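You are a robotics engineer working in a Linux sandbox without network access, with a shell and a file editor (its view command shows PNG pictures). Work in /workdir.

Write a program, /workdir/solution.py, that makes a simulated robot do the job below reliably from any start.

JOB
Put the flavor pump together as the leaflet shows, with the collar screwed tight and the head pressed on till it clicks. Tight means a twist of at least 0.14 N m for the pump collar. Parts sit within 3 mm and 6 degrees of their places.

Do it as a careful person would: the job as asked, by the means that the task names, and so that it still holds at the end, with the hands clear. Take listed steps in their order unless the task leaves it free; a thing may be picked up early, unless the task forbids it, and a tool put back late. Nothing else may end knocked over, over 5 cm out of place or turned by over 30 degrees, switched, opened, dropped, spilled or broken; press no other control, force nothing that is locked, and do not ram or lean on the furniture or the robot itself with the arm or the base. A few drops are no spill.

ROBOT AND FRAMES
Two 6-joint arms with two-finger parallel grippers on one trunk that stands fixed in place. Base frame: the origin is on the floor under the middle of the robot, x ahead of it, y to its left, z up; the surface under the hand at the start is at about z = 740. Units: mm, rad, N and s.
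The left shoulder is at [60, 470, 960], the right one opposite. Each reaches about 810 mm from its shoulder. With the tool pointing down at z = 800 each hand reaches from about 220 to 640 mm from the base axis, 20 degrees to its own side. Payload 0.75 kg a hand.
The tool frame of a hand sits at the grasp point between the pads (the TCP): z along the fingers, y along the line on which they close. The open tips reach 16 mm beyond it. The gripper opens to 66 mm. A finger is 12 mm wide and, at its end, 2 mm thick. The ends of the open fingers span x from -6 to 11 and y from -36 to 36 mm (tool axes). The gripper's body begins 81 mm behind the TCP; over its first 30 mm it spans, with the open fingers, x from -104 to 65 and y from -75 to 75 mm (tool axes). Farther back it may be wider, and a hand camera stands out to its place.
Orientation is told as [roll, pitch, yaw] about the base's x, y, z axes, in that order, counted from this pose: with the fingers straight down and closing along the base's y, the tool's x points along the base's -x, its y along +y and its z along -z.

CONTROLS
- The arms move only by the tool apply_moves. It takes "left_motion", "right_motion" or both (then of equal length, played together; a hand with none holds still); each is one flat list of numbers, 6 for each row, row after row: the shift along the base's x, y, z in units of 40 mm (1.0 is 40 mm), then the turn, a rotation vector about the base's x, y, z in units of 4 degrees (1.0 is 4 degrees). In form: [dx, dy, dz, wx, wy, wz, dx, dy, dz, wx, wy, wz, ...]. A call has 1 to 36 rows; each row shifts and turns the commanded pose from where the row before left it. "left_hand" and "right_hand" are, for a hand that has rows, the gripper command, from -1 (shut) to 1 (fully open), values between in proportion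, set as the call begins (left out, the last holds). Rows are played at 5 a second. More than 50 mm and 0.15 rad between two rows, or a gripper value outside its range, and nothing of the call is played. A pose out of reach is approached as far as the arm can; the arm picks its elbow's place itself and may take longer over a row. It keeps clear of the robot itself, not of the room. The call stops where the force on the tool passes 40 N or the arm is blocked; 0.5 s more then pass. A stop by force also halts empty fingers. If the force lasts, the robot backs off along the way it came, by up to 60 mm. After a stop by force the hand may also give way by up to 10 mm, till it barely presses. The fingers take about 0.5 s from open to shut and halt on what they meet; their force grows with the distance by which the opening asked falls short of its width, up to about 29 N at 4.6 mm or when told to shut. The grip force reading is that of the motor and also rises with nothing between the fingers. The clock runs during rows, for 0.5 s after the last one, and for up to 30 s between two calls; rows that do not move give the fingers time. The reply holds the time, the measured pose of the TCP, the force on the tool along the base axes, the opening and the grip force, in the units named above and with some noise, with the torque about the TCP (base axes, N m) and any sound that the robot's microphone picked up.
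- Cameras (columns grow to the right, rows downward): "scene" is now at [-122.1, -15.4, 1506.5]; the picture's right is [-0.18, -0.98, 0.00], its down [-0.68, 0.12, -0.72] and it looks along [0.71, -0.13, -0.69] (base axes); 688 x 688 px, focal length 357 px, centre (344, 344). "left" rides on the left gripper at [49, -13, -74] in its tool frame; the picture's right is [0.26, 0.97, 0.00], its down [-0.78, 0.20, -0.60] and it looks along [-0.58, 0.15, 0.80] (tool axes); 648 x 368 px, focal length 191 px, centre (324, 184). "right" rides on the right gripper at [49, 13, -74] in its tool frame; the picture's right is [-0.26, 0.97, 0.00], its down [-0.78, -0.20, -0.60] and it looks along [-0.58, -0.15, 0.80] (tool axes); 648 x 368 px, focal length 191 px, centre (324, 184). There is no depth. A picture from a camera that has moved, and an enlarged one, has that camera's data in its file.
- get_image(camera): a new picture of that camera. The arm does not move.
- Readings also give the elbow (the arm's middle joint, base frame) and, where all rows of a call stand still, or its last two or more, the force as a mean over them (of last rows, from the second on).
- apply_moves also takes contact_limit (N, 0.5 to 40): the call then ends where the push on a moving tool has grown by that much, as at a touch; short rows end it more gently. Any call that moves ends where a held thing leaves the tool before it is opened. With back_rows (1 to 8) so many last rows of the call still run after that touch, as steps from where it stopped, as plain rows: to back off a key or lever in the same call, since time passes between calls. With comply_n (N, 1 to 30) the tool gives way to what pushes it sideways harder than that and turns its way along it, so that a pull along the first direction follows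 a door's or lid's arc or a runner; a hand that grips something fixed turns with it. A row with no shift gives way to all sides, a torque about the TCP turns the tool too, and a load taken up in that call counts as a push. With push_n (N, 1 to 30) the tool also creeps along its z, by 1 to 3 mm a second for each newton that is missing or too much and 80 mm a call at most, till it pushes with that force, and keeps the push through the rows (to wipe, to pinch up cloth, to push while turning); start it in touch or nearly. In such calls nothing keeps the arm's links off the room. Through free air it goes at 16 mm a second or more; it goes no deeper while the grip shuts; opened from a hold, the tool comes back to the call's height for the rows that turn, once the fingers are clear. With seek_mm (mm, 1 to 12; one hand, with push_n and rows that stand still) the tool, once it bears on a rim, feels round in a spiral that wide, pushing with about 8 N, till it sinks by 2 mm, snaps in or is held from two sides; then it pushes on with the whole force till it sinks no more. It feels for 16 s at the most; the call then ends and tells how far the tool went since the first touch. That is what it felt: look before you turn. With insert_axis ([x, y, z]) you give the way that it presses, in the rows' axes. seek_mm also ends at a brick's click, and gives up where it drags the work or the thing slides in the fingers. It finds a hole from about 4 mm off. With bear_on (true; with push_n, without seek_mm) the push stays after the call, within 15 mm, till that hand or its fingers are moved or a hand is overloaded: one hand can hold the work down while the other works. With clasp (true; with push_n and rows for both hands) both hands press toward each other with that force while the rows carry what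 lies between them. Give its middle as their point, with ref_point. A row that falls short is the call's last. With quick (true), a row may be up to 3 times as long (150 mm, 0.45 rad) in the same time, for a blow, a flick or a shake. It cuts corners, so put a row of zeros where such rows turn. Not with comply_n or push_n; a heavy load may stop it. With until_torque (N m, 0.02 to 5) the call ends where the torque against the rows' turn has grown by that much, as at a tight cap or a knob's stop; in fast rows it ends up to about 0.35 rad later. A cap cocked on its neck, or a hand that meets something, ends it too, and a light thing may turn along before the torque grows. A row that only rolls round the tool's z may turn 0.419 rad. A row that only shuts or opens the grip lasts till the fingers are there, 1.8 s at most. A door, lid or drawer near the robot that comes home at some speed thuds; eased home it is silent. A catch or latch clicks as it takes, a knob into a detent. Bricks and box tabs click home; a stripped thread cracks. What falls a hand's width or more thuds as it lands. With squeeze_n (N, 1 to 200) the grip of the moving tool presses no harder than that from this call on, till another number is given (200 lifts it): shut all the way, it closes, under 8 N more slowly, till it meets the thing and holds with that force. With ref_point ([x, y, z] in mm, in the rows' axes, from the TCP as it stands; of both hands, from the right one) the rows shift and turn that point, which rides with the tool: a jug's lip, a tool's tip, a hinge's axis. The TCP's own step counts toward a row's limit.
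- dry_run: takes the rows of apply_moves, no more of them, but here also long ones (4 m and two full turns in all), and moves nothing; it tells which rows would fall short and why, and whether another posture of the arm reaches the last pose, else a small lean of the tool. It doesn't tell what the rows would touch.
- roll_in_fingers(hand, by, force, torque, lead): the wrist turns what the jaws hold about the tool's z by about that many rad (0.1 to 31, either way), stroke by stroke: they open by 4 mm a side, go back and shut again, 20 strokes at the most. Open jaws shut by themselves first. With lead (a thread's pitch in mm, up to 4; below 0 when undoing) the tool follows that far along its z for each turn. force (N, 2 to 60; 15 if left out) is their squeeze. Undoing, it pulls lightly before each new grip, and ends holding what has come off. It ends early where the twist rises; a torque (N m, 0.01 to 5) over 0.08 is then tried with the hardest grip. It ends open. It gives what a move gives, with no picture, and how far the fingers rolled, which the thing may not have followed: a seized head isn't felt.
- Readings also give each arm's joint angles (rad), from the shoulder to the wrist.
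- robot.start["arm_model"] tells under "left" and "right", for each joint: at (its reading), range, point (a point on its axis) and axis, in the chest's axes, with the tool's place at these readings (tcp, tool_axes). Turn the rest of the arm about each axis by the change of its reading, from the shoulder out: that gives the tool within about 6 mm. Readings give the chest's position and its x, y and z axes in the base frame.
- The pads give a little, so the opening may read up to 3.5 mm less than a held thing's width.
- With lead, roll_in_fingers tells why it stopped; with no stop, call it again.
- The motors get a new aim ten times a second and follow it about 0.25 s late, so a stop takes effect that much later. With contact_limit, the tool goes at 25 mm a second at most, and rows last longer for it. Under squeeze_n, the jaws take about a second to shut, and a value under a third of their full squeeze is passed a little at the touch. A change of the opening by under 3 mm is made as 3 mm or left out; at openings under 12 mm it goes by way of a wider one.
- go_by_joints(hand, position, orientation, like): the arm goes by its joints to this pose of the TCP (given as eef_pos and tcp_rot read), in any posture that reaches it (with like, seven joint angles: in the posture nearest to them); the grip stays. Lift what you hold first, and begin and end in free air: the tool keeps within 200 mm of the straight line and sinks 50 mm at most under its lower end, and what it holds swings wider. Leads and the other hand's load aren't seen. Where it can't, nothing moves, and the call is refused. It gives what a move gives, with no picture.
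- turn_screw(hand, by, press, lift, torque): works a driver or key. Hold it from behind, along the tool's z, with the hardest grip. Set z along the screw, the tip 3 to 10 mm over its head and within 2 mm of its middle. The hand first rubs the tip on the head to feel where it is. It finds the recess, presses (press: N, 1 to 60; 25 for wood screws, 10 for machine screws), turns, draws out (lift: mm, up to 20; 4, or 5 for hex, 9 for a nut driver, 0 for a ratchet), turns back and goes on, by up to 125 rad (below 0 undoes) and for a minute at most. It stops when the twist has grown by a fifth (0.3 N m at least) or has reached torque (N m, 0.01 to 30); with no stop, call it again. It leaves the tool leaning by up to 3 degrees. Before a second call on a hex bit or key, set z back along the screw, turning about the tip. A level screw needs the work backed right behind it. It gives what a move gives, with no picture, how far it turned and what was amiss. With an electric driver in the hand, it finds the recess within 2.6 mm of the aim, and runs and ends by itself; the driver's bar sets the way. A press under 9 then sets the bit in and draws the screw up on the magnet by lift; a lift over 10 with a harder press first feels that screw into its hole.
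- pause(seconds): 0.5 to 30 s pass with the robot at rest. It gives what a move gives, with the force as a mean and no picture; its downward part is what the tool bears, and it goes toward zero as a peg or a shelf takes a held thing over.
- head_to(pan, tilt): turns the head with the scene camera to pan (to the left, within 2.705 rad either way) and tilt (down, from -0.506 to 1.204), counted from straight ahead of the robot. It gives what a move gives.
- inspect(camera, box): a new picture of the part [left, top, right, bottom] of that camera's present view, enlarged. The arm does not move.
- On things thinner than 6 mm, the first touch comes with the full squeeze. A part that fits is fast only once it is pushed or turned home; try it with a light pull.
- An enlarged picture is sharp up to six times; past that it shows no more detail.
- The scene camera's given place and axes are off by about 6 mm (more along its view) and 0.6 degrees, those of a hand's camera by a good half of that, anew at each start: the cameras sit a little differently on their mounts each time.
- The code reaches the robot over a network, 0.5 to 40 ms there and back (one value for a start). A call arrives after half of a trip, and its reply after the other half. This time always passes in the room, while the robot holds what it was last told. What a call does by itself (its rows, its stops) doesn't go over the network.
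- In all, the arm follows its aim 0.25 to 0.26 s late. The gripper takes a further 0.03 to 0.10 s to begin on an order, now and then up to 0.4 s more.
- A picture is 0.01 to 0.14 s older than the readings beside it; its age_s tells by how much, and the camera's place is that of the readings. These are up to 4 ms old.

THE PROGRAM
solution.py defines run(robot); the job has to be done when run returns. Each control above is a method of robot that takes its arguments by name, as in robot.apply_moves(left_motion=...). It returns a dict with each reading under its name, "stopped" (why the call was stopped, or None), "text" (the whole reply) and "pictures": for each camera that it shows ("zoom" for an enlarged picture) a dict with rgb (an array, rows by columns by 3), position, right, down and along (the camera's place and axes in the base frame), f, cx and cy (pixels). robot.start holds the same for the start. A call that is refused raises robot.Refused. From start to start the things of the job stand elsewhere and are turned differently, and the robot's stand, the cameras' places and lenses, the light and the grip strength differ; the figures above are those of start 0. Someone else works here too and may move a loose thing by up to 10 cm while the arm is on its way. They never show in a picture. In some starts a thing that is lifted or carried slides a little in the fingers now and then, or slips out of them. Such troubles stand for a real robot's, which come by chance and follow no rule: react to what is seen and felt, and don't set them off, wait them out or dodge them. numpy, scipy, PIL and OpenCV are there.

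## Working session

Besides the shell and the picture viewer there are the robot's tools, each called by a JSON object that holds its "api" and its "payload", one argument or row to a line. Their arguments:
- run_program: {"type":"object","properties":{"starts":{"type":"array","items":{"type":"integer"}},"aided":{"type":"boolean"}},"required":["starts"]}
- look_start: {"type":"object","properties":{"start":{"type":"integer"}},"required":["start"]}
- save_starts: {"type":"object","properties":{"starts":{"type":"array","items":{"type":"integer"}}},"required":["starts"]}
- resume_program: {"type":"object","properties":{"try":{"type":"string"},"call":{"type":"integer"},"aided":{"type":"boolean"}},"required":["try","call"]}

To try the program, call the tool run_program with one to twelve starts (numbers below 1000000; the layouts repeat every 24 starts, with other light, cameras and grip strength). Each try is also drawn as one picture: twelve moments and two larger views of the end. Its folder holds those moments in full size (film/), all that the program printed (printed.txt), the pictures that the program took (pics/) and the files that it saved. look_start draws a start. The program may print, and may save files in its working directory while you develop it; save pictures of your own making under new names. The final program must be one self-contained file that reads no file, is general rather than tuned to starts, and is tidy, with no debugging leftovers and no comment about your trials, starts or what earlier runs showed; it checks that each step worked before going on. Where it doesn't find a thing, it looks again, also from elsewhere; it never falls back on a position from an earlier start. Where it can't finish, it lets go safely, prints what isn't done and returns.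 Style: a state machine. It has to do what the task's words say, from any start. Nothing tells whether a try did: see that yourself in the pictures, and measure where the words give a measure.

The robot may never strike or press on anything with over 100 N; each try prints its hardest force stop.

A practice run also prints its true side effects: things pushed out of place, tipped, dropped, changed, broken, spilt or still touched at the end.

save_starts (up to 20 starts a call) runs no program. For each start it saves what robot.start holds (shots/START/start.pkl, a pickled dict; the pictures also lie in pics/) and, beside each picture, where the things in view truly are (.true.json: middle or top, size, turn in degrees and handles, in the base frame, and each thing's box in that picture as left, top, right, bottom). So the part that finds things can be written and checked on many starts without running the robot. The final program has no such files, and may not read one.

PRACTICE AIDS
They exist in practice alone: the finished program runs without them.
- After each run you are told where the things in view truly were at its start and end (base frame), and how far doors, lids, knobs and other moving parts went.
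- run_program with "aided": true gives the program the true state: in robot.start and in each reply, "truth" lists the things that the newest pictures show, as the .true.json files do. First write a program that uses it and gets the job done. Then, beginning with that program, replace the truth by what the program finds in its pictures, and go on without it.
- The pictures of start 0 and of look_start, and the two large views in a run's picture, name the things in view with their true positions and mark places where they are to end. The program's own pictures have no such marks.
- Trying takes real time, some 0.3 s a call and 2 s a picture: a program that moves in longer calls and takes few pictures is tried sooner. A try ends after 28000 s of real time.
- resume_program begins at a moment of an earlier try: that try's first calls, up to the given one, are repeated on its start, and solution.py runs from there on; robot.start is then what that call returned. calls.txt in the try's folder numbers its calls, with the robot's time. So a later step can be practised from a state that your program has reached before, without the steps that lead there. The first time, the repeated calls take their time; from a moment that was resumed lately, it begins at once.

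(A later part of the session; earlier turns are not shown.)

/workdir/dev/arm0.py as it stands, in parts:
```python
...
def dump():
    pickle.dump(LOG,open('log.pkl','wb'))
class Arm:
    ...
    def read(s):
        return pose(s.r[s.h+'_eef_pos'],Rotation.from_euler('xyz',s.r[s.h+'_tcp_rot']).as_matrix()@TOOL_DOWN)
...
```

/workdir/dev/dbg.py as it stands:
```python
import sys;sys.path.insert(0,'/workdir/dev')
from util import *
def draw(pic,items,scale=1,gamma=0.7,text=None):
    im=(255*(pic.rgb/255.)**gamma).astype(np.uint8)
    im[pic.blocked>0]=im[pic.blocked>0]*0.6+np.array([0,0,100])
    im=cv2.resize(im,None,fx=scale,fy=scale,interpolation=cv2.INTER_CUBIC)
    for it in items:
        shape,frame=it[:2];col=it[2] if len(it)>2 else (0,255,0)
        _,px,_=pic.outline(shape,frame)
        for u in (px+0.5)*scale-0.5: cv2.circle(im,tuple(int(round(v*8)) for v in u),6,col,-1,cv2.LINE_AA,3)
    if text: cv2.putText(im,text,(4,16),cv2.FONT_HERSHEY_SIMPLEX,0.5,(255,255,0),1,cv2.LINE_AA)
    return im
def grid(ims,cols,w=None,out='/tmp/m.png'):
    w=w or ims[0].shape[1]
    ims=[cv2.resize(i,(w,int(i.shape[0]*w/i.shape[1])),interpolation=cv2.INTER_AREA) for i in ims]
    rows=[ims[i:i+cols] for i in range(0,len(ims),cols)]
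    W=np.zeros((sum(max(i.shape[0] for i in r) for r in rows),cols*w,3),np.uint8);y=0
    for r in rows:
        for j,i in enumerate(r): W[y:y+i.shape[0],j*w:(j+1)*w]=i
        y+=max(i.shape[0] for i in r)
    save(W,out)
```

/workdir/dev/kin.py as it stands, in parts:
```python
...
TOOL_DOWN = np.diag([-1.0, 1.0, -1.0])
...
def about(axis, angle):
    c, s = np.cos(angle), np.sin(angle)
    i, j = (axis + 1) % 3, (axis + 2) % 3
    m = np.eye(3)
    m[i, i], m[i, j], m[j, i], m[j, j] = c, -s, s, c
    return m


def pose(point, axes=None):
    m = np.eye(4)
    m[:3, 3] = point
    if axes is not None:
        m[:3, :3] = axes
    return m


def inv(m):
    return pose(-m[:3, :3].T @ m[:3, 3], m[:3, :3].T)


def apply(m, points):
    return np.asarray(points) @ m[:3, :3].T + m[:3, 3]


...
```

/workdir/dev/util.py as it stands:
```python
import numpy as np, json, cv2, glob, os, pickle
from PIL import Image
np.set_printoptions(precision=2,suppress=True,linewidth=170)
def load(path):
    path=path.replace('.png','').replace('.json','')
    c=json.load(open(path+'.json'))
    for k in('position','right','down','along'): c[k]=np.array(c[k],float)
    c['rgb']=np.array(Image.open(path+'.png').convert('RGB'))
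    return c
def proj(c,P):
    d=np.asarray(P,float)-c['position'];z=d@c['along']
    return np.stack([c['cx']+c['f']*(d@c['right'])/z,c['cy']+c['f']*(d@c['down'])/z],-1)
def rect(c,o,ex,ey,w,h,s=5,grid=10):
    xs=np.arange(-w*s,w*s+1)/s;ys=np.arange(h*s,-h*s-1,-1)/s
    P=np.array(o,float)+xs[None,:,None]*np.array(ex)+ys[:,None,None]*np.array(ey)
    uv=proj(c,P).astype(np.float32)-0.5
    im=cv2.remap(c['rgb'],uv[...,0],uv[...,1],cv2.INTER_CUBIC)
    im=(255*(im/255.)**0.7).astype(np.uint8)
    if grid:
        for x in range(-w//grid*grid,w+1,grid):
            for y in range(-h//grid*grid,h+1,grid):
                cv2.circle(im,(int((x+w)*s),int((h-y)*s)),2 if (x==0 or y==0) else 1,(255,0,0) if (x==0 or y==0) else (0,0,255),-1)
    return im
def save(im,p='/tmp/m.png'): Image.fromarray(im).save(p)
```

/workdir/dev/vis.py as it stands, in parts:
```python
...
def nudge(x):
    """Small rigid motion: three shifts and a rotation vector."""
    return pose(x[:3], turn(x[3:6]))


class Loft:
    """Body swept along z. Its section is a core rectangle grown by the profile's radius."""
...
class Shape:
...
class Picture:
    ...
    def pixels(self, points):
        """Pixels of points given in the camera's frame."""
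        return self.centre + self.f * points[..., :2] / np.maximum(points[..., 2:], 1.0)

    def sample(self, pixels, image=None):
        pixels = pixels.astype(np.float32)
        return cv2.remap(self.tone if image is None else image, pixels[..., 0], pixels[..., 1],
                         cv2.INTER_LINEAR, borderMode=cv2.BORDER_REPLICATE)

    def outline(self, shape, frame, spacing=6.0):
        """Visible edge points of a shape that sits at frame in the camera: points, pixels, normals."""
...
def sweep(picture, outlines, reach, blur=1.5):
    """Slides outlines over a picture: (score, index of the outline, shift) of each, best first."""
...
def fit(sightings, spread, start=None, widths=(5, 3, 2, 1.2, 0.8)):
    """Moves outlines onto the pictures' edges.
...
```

View /tmp/m.png

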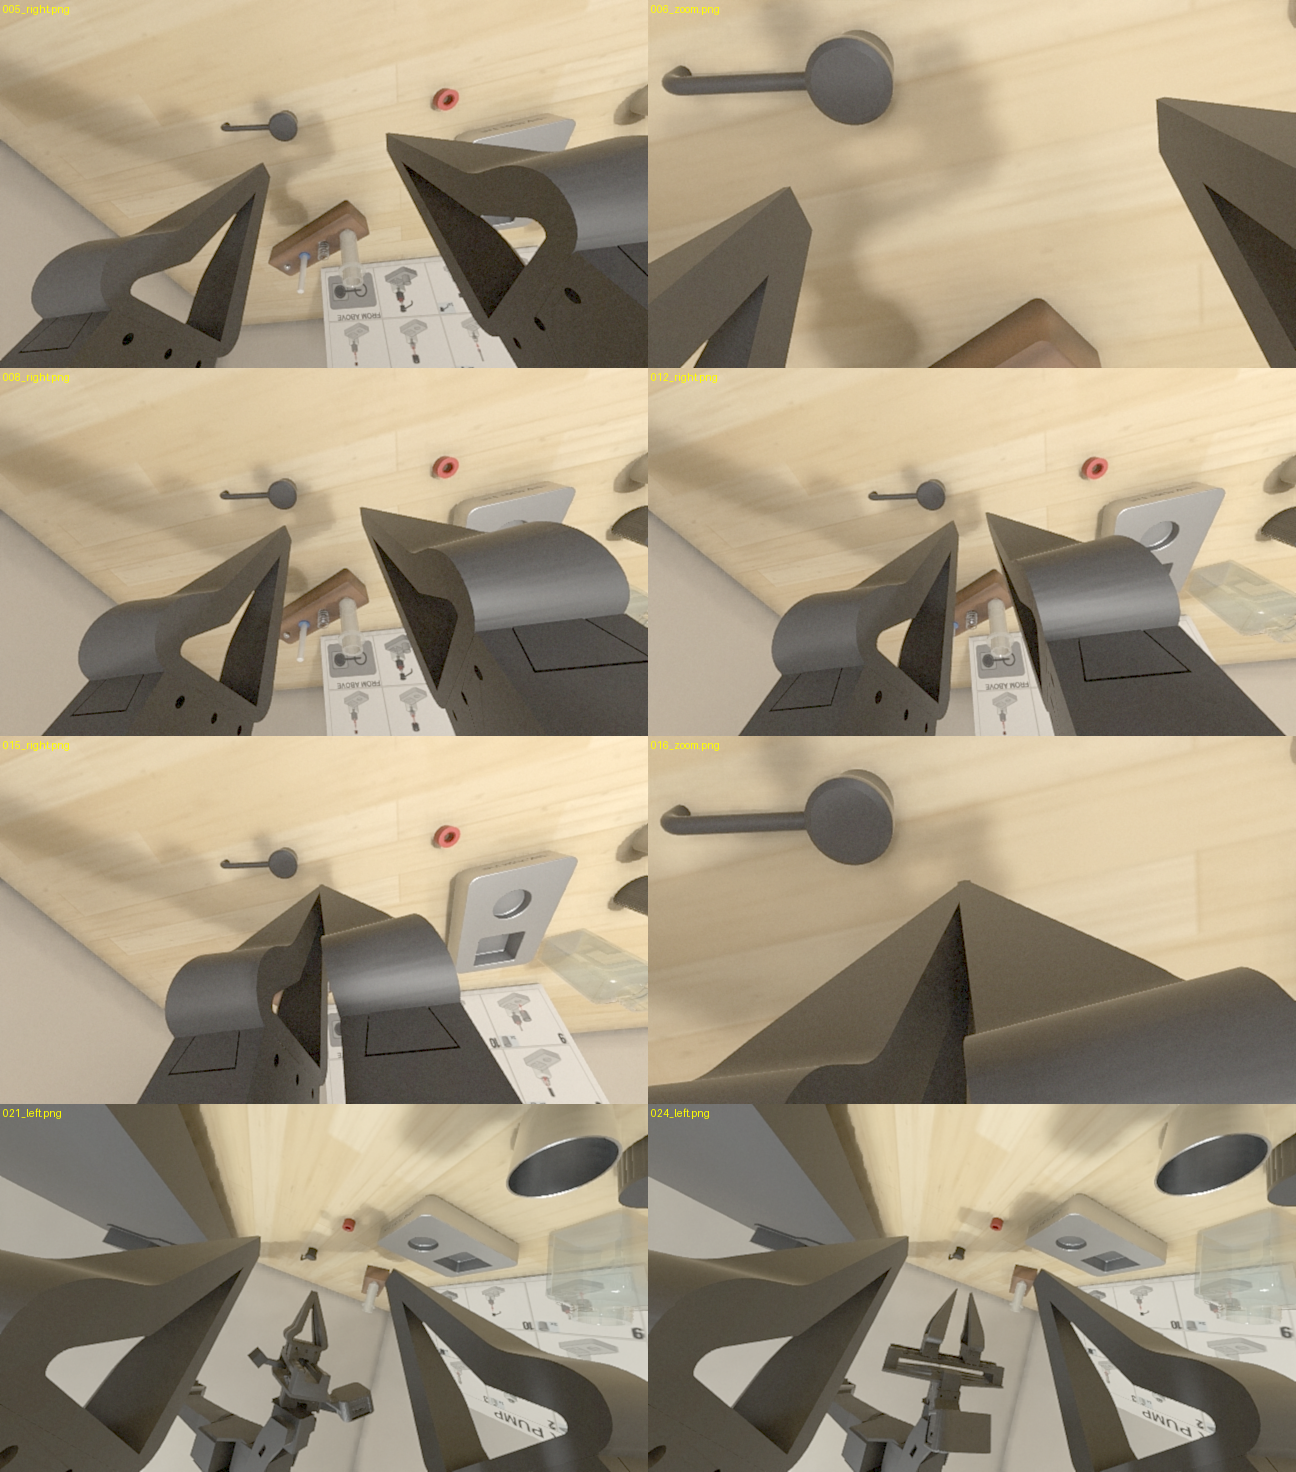

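```bash
cd /workdir; cat > /tmp/a.py <<'EOF'
import sys;sys.path.insert(0,'/workdir/dev')
from dbg import *
ims=[]
for n in('005','012'):
    c=load(f'runs/007_start0/pics/{n}_right')
    im=(255*(c['rgb']/255)**0.4).astype(np.uint8)
    im=cv2.resize(im,None,fx=2.5,fy=2.5,interpolation=cv2.INTER_CUBIC)
    for x in range(0,648,20):
        for y in range(0,368,20):
            cv2.circle(im,(int(x*2.5),int(y*2.5)),2 if x%100==0 and y%100==0 else 1,(255,0,0) if x%100==0 or y%100==0 else (0,255,255),-1)
    ims.append(im[300:])
save(np.vstack(ims))
EOF
python3 /tmp/a.py
```

```text
(no output)
```

View /tmp/m.png

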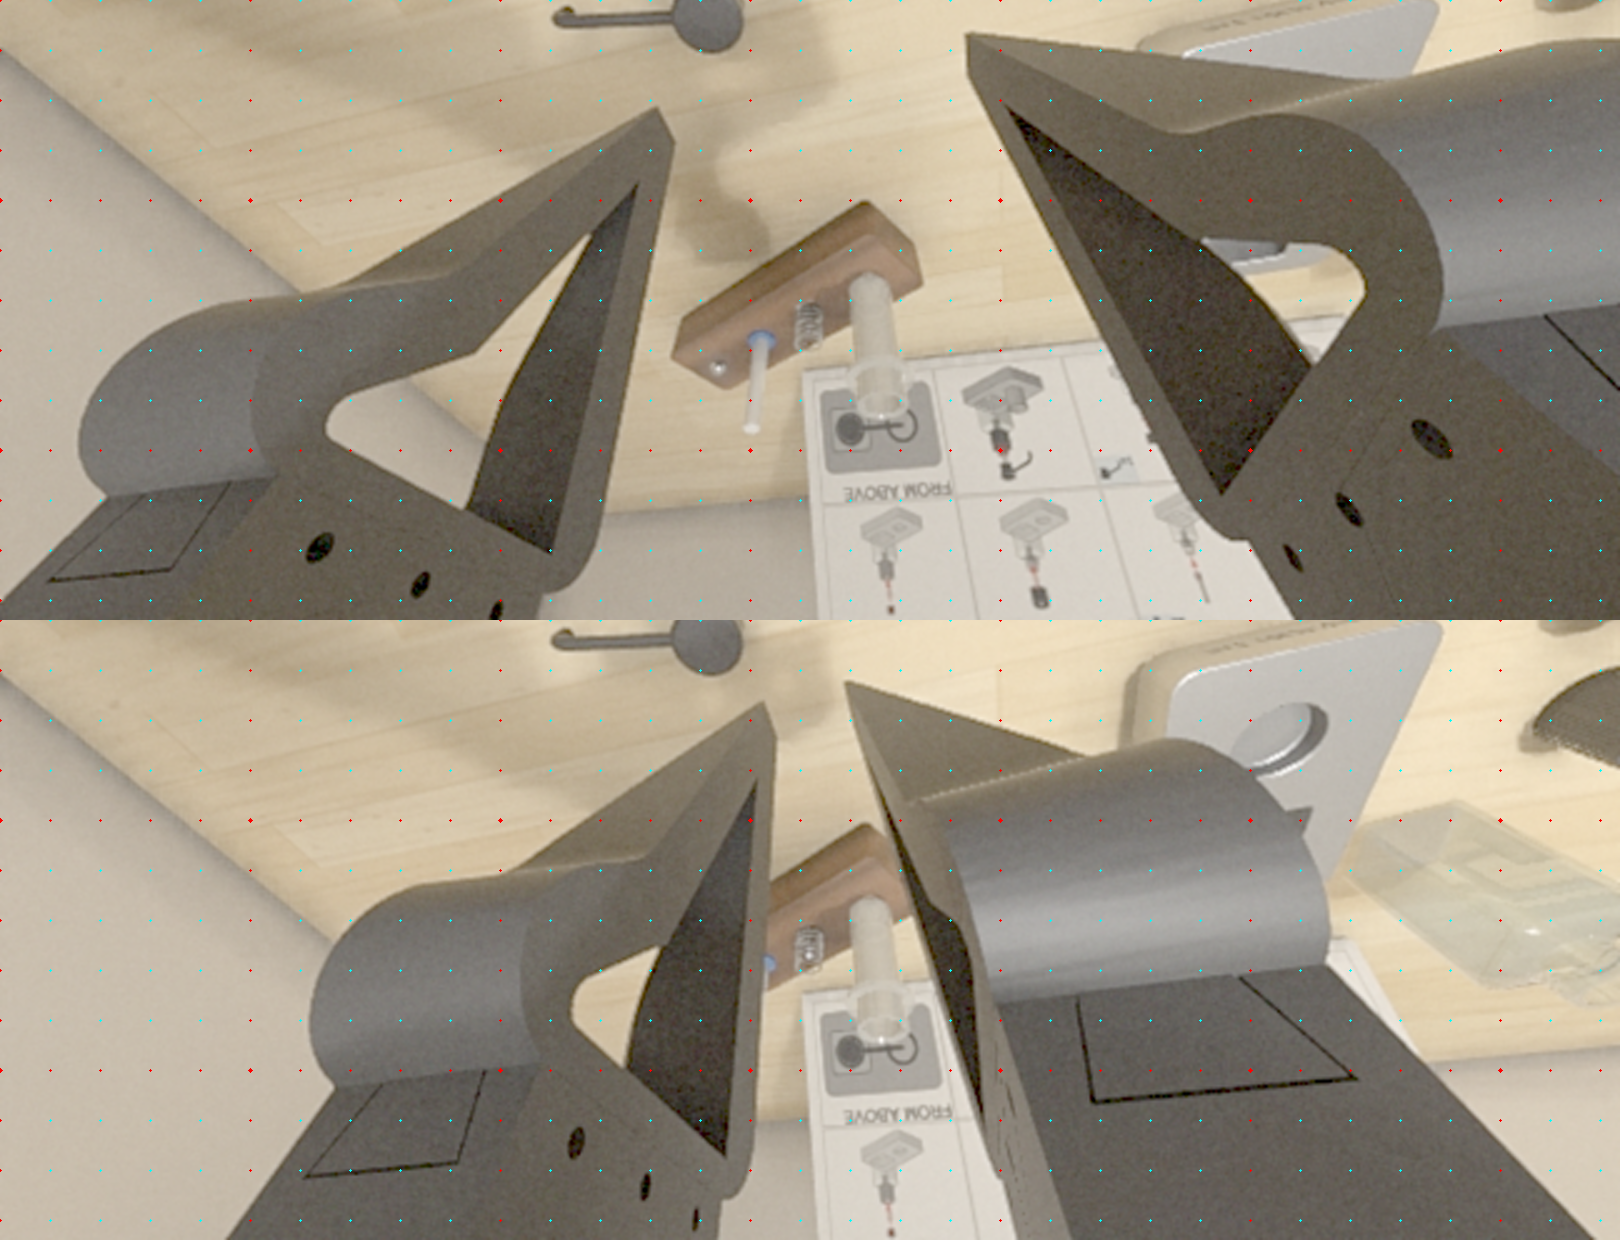

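```bash
cd /workdir; cat > /tmp/a.py <<'EOF'
import sys;sys.path.insert(0,'/workdir/dev')
from dbg import *
exec(open('dev/kin.py').read());exec(open('dev/vis.py').read())
from scipy.optimize import least_squares
Rc=np.array([[-0.257,0.9664,0],[-0.7747,-0.206,-0.5977],[-0.5777,-0.1536,0.8017]]).T
u,_,vt=np.linalg.svd(Rc);Rc=u@vt
C=pose([48.6,13,-74],Rc)
# name: (-y 66),(+y 66),(-y 16.9),(+y 16.9)
P={'A':[(659,108),(967,34),(764,702),(846,681)],
'B':[(675,143),(968,75),(777,738),None],
'hole tip':[(638,182),(1004,103),(756,780),None],
'hole base':[(552,555),(1221,495),(725,1157),(981,1118)],
'hole knee':[(474,353),(1200,237),(662,947),None],
'knee':[(450,272),(1170,133),(645,857),(912,802)],
'knuckle in':[(275,475),(1433,330),(538,1065),(996,1003)],
'knuckle out':[(107,497),None,(335,1087),(1327,964)],
'screw1':[(320,547),(1432,438),(576,1142),None],
'screw2':[(421,584),(1349,509),(645,1186),None],
'heel':[(545,593),(1248,540),(722,1198),(1000,1178)]}
names=list(P)
def res(x):
    cam=inv(nudge(x[:6])@C);r=list(x[:3]/3)+list(x[3:6]/0.005)
    for i,n in enumerate(names):
        X=x[6+3*i:9+3*i]
        for k,o in enumerate(P[n]):
            if o is None: continue
            g=66 if k<2 else 16.9;s=(-1,1)[k%2]
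            p=apply(cam,[X[0],s*(X[1]+g/2),X[2]])
            uv=np.array([324,184])+190.7*p[:2]/p[2]
            r+=list((uv-np.array([o[0]+.5,o[1]+.5+300-(620 if k>1 else 0)])/2.5)/0.5)
    return np.array(r)
s=least_squares(res,np.r_[np.zeros(6),np.tile([0,3,-20],len(names))])
print(s.x[:3],np.degrees(s.x[3:6]),np.abs(s.fun).max(),s.fun.std())
for i,n in enumerate(names): print(n,s.x[6+3*i:9+3*i])
X=s.x[6:].reshape(-1,3)[[0,1,2,3,4,5,6,8,9]]
pl=np.linalg.lstsq(np.c_[X[:,0],X[:,2],np.ones(len(X))],X[:,1],rcond=None)[0];print(pl*[100,100,1])
cam=nudge(s.x[:6])@C
for o in[(605,500),(590,565),(400,278),(300,315),(255,370),(250,430),(325,430),(345,402)]:
    r=cam[:3,:3]@np.array([(o[0]/2.5-324)/190.7,((o[1]+300)/2.5-184)/190.7,1]);c=cam[:3,3]
    n=np.array([pl[0],1,pl[1]]);t=(-33-pl[2]-n@c)/(n@r);p=c+t*r;print(o,p[0],-p[1]-33,p[2])
EOF
python3 /tmp/a.py
```

```text
[-0.   -0.06 -0.  ] [-0.06 -0.   -0.41] 10.355157017957254 1.7305974337985022
A [ 4.45  0.85 18.84]
B [-4.23  0.35 17.18]
hole tip [-0.97  2.28 -1.03]
hole base [-18.83   7.12 -54.39]
hole knee [  6.63   7.64 -41.52]
knee [ 16.34   6.28 -36.8 ]
knuckle in [ 16.58   8.14 -58.02]
knuckle out [ 16.41  27.26 -57.93]
screw1 [  9.38   8.34 -60.95]
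screw2 [ -2.53   8.12 -61.03]
heel [-21.38   7.91 -58.09]
[ 2.76 -9.7   2.38]
(605, 500) -26.0932729939735 6.1781322750151375 -46.56470207235243
(590, 565) -28.01495064713741 6.834763746808278 -53.87953828524309
(400, 278) 20.436347886260013 6.897391472275999 -40.72550164715368
(300, 315) 24.67933559498942 7.728398756212798 -48.081758406661194
(255, 370) 23.92214639728792 8.162784183197545 -52.77437345375218
(250, 430) 20.781199903586025 8.400314778432893 -56.11704229601733
(325, 430) 15.87817259825168 8.06557687522406 -54.06353323449156
(345, 402) 16.14702869408859 7.844565196403636 -51.709120677632185
```

```bash
cd /workdir; sed -i "s/g=66 if k<2 else 16.9/g=66 if k<2 else 16.9+x[-1]/; s/np.tile(\[0,3,-20\],len(names))\]/np.tile([0,3,-20],len(names)),0]/; s/s.x\[6:\].reshape/s.x[6:-1].reshape/" /tmp/a.py; sed -i "s/'hole knee':.*/'hole knee':[(474,353),None,(662,947),None],/" /tmp/a.py; echo "print(s.x[-1]);print(s.fun[6:])" >> /tmp/a.py; python3 /tmp/a.py
```

```text
[ 0. -0.  0.] [-0.06 -0.   -0.4 ] 10.362733915274475 1.7320908146158016
A [ 4.29  0.96 19.18]
B [-4.42  0.47 17.52]
hole tip [-1.16  2.4  -0.75]
hole base [-19.07   7.26 -54.32]
hole knee [  6.99   7.12 -41.82]
knee [ 16.22   6.42 -36.66]
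knuckle in [ 16.46   8.29 -57.96]
knuckle out [ 16.29  27.47 -57.87]
screw1 [  9.22   8.5  -60.9 ]
screw2 [ -2.73   8.28 -60.98]
heel [-21.63   8.05 -58.04]
[ 2.56 -9.64  2.48]
(605, 500) -26.329245776368623 6.289610757968859 -46.47758743141088
(590, 565) -28.256032794967837 6.947567038209151 -53.81625466077707
(400, 278) 20.393241452155046 6.927023263873103 -40.670355044839646
(300, 315) 24.648862102381393 7.746844284961227 -48.044898809349164
(255, 370) 23.891211464420298 8.180438268833214 -52.74495335696207
(250, 430) 20.74376510438746 8.422315364842028 -56.091193364495425
(325, 430) 15.82706739165016 8.097750044841476 -54.030786723568696
(345, 402) 16.095835435597238 7.877287868088786 -51.671989504361605
-0.1406933555651523
[-0.58 -0.95 -1.6   0.28 -1.16  0.14  0.59  1.03 -0.26 -1.26 -0.64  0.88 -0.82  0.64  0.07  0.39  0.64  1.37 -0.   -2.01 -1.67 -4.19 -1.43 -4.13  0.65 -2.39  1.91 10.36
  0.29  1.81 -0.28 -1.7   2.24  0.1   1.93 -0.24 -1.41 -1.42 -1.41  1.2   2.06  0.95  2.81 -1.37  1.66 -1.85 -1.07  1.34  0.69  0.62 -0.82  1.53 -0.44 -1.41  0.07  0.25
 -1.05  0.09 -1.8   0.3   0.03  0.16 -0.44  0.   -0.68  0.09 -1.47 -0.5  -1.4  -0.13  0.68  0.76  1.08  0.11]
```

```bash
cd /workdir; cat > /tmp/a.py <<'EOF'
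import sys;sys.path.insert(0,'/workdir/dev')
from dbg import *
exec(open('dev/kin.py').read());exec(open('dev/vis.py').read())
from scipy.optimize import least_squares
Rc=np.array([[-0.257,0.9664,0],[-0.7747,-0.206,-0.5977],[-0.5777,-0.1536,0.8017]]).T
u,_,vt=np.linalg.svd(Rc);Rc=u@vt
C={'right':pose([48.6,13,-74],Rc),'left':pose([48.6,-13,-74],np.diag([1,-1,1])@Rc@np.diag([-1,1,1]))}
data=[]
for s in range(14):
    p=pickle.load(open(f'shots/{s}/start.pkl','rb'))['pictures']
    for h in('left','right'): data.append((len(data),h,66,Picture(p[h])))
for n,g in(('005_right',66),('006_zoom',66),('008_right',40),('009_zoom',40),('012_right',16.9),('013_zoom',16.9)):
    data.append((1,'right',g,Picture(load('runs/007_start0/pics/'+n))))
V0=np.array([[4.3,0.5,19.],[-4.3,0.5,17.5],[-26,6.5,-46.5],[4.3,1.8,19],[16.3,22,-36.7]])
SEG=[(0,1,5,.15,.85),(1,2,20,.03,.9),(3,4,20,.03,.62)]
def pts(V,g):
    P=[];T=[]
    for s in(-1,1):
        for a,b,n,t0,t1 in SEG:
            t=np.linspace(t0,t1,n)[:,None];p=V[a]+(V[b]-V[a])*t
            P.append((p+[0,g/2,0])*[1,s,1]);T.append(np.tile((V[b]-V[a])*[1,s,1]/np.linalg.norm(V[b]-V[a]),(n,1)))
    return np.vstack(P),np.vstack(T)
x=np.zeros(15+28*6)
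sig=np.r_[[2,1,2, 2,1,2, 3,2,.01, 2,1,.5, 3,5,.01],np.tile([2,2,2,.006,.006,.006],28)]
def px(x,d):
    k,h,g,pic=d;V=V0+x[:15].reshape(5,3);P,T=pts(V,g);F=inv(C[h]@nudge(x[15+6*k:21+6*k]))
    a=pic.pixels(apply(F,P));b=pic.pixels(apply(F,P+.1*T))-a
    return a,(b/np.linalg.norm(b,axis=1)[:,None])@[[0,1],[-1,0]]
for it,reach in enumerate((14,10,6,3,3)):
    obs=[]
    for d in data:
        a,n=px(x,d);pic=d[3];z=pic.f/190.7;rr=int(reach*z)
        offs=np.arange(-rr-1,rr+2.);prof=pic.sample(a[:,None]+offs[:,None]*n[:,None])[...,0]
        gr=np.abs(prof[:,2:]-prof[:,:-2]);i=np.clip(gr.argmax(1),1,gr.shape[1]-2);j=np.arange(len(i))
        l,m,hh=gr[j,i-1],gr[j,i],gr[j,i+1];o=offs[1:-1][i]+np.clip(.5*(l-hh)/np.minimum(l-2*m+hh,-1e-6),-1,1)
        w=(m>.2)*(a>3).all(1)*(a<pic.size-4).all(1)
        if d[2]<30: w[45:70]=0
        obs.append((a+o[:,None]*n,n,w/np.sqrt(z)))
    def res(z):
        xx=z*sig
        return np.concatenate([z]+[np.arcsinh(((px(xx,d)[0]-o[0])*o[1]).sum(1)*o[2]/.4) for d,o in zip(data,obs)])
    s=least_squares(res,x/sig,max_nfev=6);x=s.x*sig
    print(reach,s.fun[len(x):].std()*.4)
print(V0+x[:15].reshape(5,3))
N=x[15:].reshape(28,6)*[1,1,1,57.3,57.3,57.3];print(N.mean(0),N.std(0));print(N[:6])
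EOF
time python3 /tmp/a.py
```

```text
14 0.533529271163763
10 0.3287828746569021
6 0.15952775408617648
3 0.14021357182203237
3 0.1403966402394757
[[  4.57   0.11  16.34]
 [ -2.    -0.09  15.83]
 [-24.73   6.29 -46.5 ]
 [  6.7    1.25  18.98]
 [ 18.51  24.16 -36.7 ]]
[-0.01  0.1   0.28 -0.02  0.03 -0.03] [1.93 2.06 3.46 0.21 0.21 0.22]
[[-1.65 -2.91  6.19 -0.05  0.17  0.12]
 [-0.77 -0.38 -1.66  0.35  0.15 -0.39]
 [ 4.06 -0.58  1.12 -0.32  0.27 -0.37]
 [-0.2   2.14  3.55 -0.05 -0.22  0.04]
 [-1.17  2.25 -1.86 -0.17  0.06 -0.2 ]
 [ 3.89  0.09  0.61 -0.14 -0.03 -0.04]]
real	0m26.994s
user	0m31.437s
sys	0m0.240s
```

```bash
cd /workdir; cat >> dev/vis.py <<'EOF'


class Fingers:
    """The straight edges by which the fingers show in their own hand's camera."""

    LINES = [((3.6, 0.1, 16.3), (-1.0, -0.1, 15.9), 4),
             ((-2.7, 0.1, 14.0), (-22.5, 5.65, -40.3), 24),
             ((7.05, 1.94, 17.3), (13.8, 15.0, -14.4), 20)]
    HULLS = [[(5, 0, 17), (-2.5, 0, 16.5), (5, 2, 17), (-26, 6, -47), (-22, 24, -47), (17, 6, -37), (17, 23, -37)],
             [(x, y, z) for x, z in ((16, -36), (22, -41), (26, -50), (22, -58), (17, -70), (-29, -57), (-26, -47))
              for y in (6.5, 28.5)]]

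    def __init__(self, gap):
        self.gap = gap

    def spread(self, points):
        points = np.asarray(points, float) + [0, self.gap / 2, 0]
        return points, points * [1, -1, 1]

    def edges(self, eye, step):
        runs = [p for a, b, count in self.LINES for p in self.spread(np.linspace(a, b, count))]
        return np.vstack(runs), np.vstack([np.gradient(p, axis=0) / np.linalg.norm(p[1] - p[0]) for p in runs])

    def block(self, picture, frame):
        for hull in self.HULLS:
            for points in self.spread(hull):
                block_hull(picture, apply(frame, points), 1.2 * picture.f / 100)


def block_hull(picture, points, margin):
    hull = cv2.convexHull(np.clip(picture.pixels(points), -3e4, 3e4).astype(np.int32))
    cv2.fillConvexPoly(picture.blocked, hull, 1)
    cv2.polylines(picture.blocked, [hull], True, 1, int(2 * margin + 1))
EOF
cat > dev/fitstand.py <<'EOF'
import sys;sys.path.insert(0,'/workdir/dev')
from dbg import *
exec(open('/workdir/dev/kin.py').read());exec(open('/workdir/dev/vis.py').read())
Rc=np.array([[-0.257,0.9664,0],[-0.7747,-0.206,-0.5977],[-0.5777,-0.1536,0.8017]]).T
u,_,vt=np.linalg.svd(Rc);Rc=u@vt
C={'right':pose([48.6,13,-74],Rc),'left':pose([48.6,-13,-74],np.diag([1,-1,1])@Rc@np.diag([-1,1,1]))}
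def stand(w=29.5,y=42.5,r=21.5,yc=-34.7,a=55,b=85):
    return Shape([Loft([(12,0),(12,30)],rims=[1],core=(a-12,b-12),sides=False)],[Loft([(4,8),(4,30)],rims=[1],core=(w-4,w-4),at=(0,y,0),sides=False),Loft([(r,20),(r,30)],rims=[1],at=(0,yc,0),sides=False)])
STAND=stand()
def read(r,h): return pose(r[h+'_eef_pos'],Rotation.from_euler('xyz',r[h+'_tcp_rot']).as_matrix()@TOOL_DOWN)
def mounts(log):
    M={}
    for h in C:
        es=[e for e in log if e['cam']==h][:6]
        pics=[Picture(e['pic']) for e in es]
        x,_,sh=fit(lambda x:[(p,Fingers(66),inv(C[h]@nudge(x))) for p in pics],[2,2,3.5,.005,.005,.005],widths=(6,4,2,1.2,.8))
        M[h]=C[h]@nudge(x)
    return M
if __name__=='__main__':
  out=[];ims=[]
  for run in sys.argv[1:]:
    log=pickle.load(open(run+'/log.pkl','rb'))
    t=[t for e in log for t in e['truth'] if t['name']=='pump stand'][0]
    S=pose([*t['centre'][:2],740],about(2,np.radians(t['yaw'])))
    M=mounts(log)
    for e in log:
        if e['tag']!='stand': continue
        h=e['cam'];pic=Picture(e['pic']);T=read(e['reply'],h)
        Fingers(66).block(pic,inv(M[h]))
        frame=lambda x:inv(T@nudge(x)@M[h])@S
        hyp=[np.array([0,0,0,a,b,c]) for a in(-.05,0,.05) for b in(-.06,0,.06) for c in(-.05,0,.05)]
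        sc=sweep(pic,[pic.outline(STAND,frame(x))[1:] for x in hyp],25)
        best=None
        for s,i,d in sc[:3]:
            F=frame(hyp[i]);x0=hyp[i].copy();x0[:3]=-M[h][:3,:3]@np.r_[d,0]*(F@[0,0,30,1])[2]/pic.f
            x,info,sh=fit(lambda x:[(pic,STAND,frame(x))],[15,15,15,.08,.08,.08],x0,widths=(4,3,2,1.2,.8,.8))
            if best is None or sh[0]>best[2][0]: best=(x,info,sh)
        x,info,sh=best
        out.append(dict(run=run,h=h,T=T,x=x,info=info,sh=sh[0],q=np.delete(e['reply'][h+'_joint angles'],2),S=S,M=M[h],pic=e['pic'],F=e['reply'][h+'_wrist_force']))
        ims.append(draw(pic,[(STAND,frame(np.zeros(6)),(255,0,0)),(STAND,frame(x))],text='%.2f'%sh[0]))
        if run==sys.argv[1]: print(h,'%.2f'%sh[0],T[:3,:3]@x[:3],np.degrees(T[:3,:3]@x[3:]),out[-1]['q'])
  pickle.dump(out,open('/tmp/standfits.pkl','wb'))
  grid(ims[0:32:4],2)
EOF
time python3 dev/fitstand.py runs/006_start0 runs/006_start1 runs/006_start6
```

```text
right 0.80 [  4.73 -11.63  -1.71] [-1.75  2.19 -0.69] [ 0.89  0.53  1.48 -0.38  0.6   0.64]
right 0.80 [ 0.95 -7.15  3.43] [0.35 2.18 1.85] [ 0.55  0.76  0.97  0.52  1.13 -1.1 ]
right 0.77 [  7.91 -12.93  -0.86] [-1.97  1.12 -1.91] [ 1.06  0.52  1.53 -0.85  0.74  1.35]
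right 0.79 [ 0.38 -6.74 -0.26] [0.08 2.69 1.04] [ 0.64  0.31  1.76  0.39  0.55 -0.61]
right 0.82 [ 0.96 -6.31  0.27] [0.05 2.52 1.12] [ 0.65  0.4   1.62  0.46  0.55 -0.68]
right 0.80 [ 1.85 -8.28  3.41] [-0.34  2.91  1.77] [ 0.64  0.79  0.88  0.28  1.19 -0.73]
right 0.75 [  6.31 -12.08  -0.08] [-2.02  1.67 -1.5 ] [ 1.11  0.44  1.56 -0.67  0.85  1.25]
right 0.78 [  3.52 -12.23  -2.29] [-1.53  1.66 -1.06] [ 0.93  0.7   1.21 -0.52  0.79  0.92]
right 0.80 [-1.29 -4.49  3.5 ] [0.97 1.8  1.39] [ 0.43  0.43  1.52  0.7   0.89 -1.27]
right 0.80 [ 1.2  -3.56  3.6 ] [1.12 1.76 1.61] [ 0.52  0.52  1.58  0.9   0.65 -1.38]
right 0.74 [-0.38 -2.27  2.4 ] [1.24 1.98 1.55] [ 0.46  0.07  2.07  0.84  0.55 -1.24]
right 0.80 [  3.26 -10.32   0.3 ] [-1.74  2.62 -0.42] [ 0.96  0.72  1.06 -0.41  1.04  0.95]
right 0.81 [ 2.28 -7.79  3.78] [-1.14  3.15  1.33] [ 0.72  0.74  0.86  0.12  1.23 -0.32]
right 0.76 [ 3.49 -9.8  -2.05] [-1.94  2.11 -0.71] [ 0.92  0.56  1.34 -0.41  0.78  0.74]
right 0.81 [ 2.88 -7.81  2.72] [-1.49  3.45  1.07] [ 0.81  0.87  0.66 -0.07  1.29  0.24]
right 0.82 [ 1.12 -7.02 -1.04] [-0.35  2.62  0.9 ] [ 0.69  0.35  1.69  0.31  0.5  -0.46]
left 0.79 [-3.27  6.98 -3.16] [-4.24  4.86  6.02] [ 1.15  0.56  1.26 -0.61  1.1   1.32]
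left 0.79 [ 3.52 13.09  3.76] [-5.67  5.14  7.4 ] [ 0.9   0.22  1.9  -0.48  0.36  0.66]
left 0.81 [ 4.82 11.27  5.7 ] [-5.81  4.92  7.4 ] [0.78 0.42 1.64 0.01 0.46 0.  ]
left 0.82 [ 8.95 11.02  9.34] [-5.8   4.83  7.68] [ 0.61  0.5   1.58  0.62  0.55 -0.95]
left 0.80 [12.18 14.55 10.26] [-6.5   4.3   6.63] [ 0.41  0.33  1.75  0.91  0.74 -1.44]
left 0.81 [-0.66  4.02  4.27] [-5.08  4.65  5.69] [ 0.85  0.88  0.77 -0.15  1.18  0.48]
left 0.83 [-2.05  6.23  0.85] [-5.23  4.71  6.14] [ 0.96  0.64  1.11 -0.35  1.07  0.84]
left 0.83 [7.03 9.93 8.46] [-5.96  5.06  6.96] [ 0.7   0.65  1.31  0.31  0.64 -0.5 ]
left 0.79 [-0.37  4.33  6.53] [-5.35  4.61  4.9 ] [ 0.79  0.85  0.66 -0.02  1.34  0.11]
left 0.83 [-1.34  7.83 -0.39] [-5.3   4.59  6.36] [ 0.98  0.66  1.18 -0.48  0.95  0.96]
left 0.82 [ 3.82 10.63  5.33] [-5.85  4.92  7.28] [ 0.81  0.41  1.62 -0.07  0.53  0.14]
left 0.81 [11.8  11.05 12.09] [-5.56  4.84  7.35] [ 0.49  0.55  1.53  0.88  0.73 -1.4 ]
left 0.81 [ 6.67  7.31 12.37] [-5.5   5.27  6.16] [ 0.62  0.78  1.    0.46  0.99 -0.91]
left 0.80 [ 0.9  10.62  2.24] [-5.89  5.08  6.62] [ 0.91  0.39  1.55 -0.4   0.64  0.65]
left 0.82 [0.01 6.74 2.87] [-5.53  4.91  5.92] [ 0.88  0.69  1.06 -0.27  0.95  0.58]
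left 0.83 [4.41 8.67 7.55] [-5.92  4.97  6.75] [ 0.74  0.69  1.2   0.13  0.74 -0.23]
real	0m11.469s
user	0m11.067s
sys	0m0.577s
```

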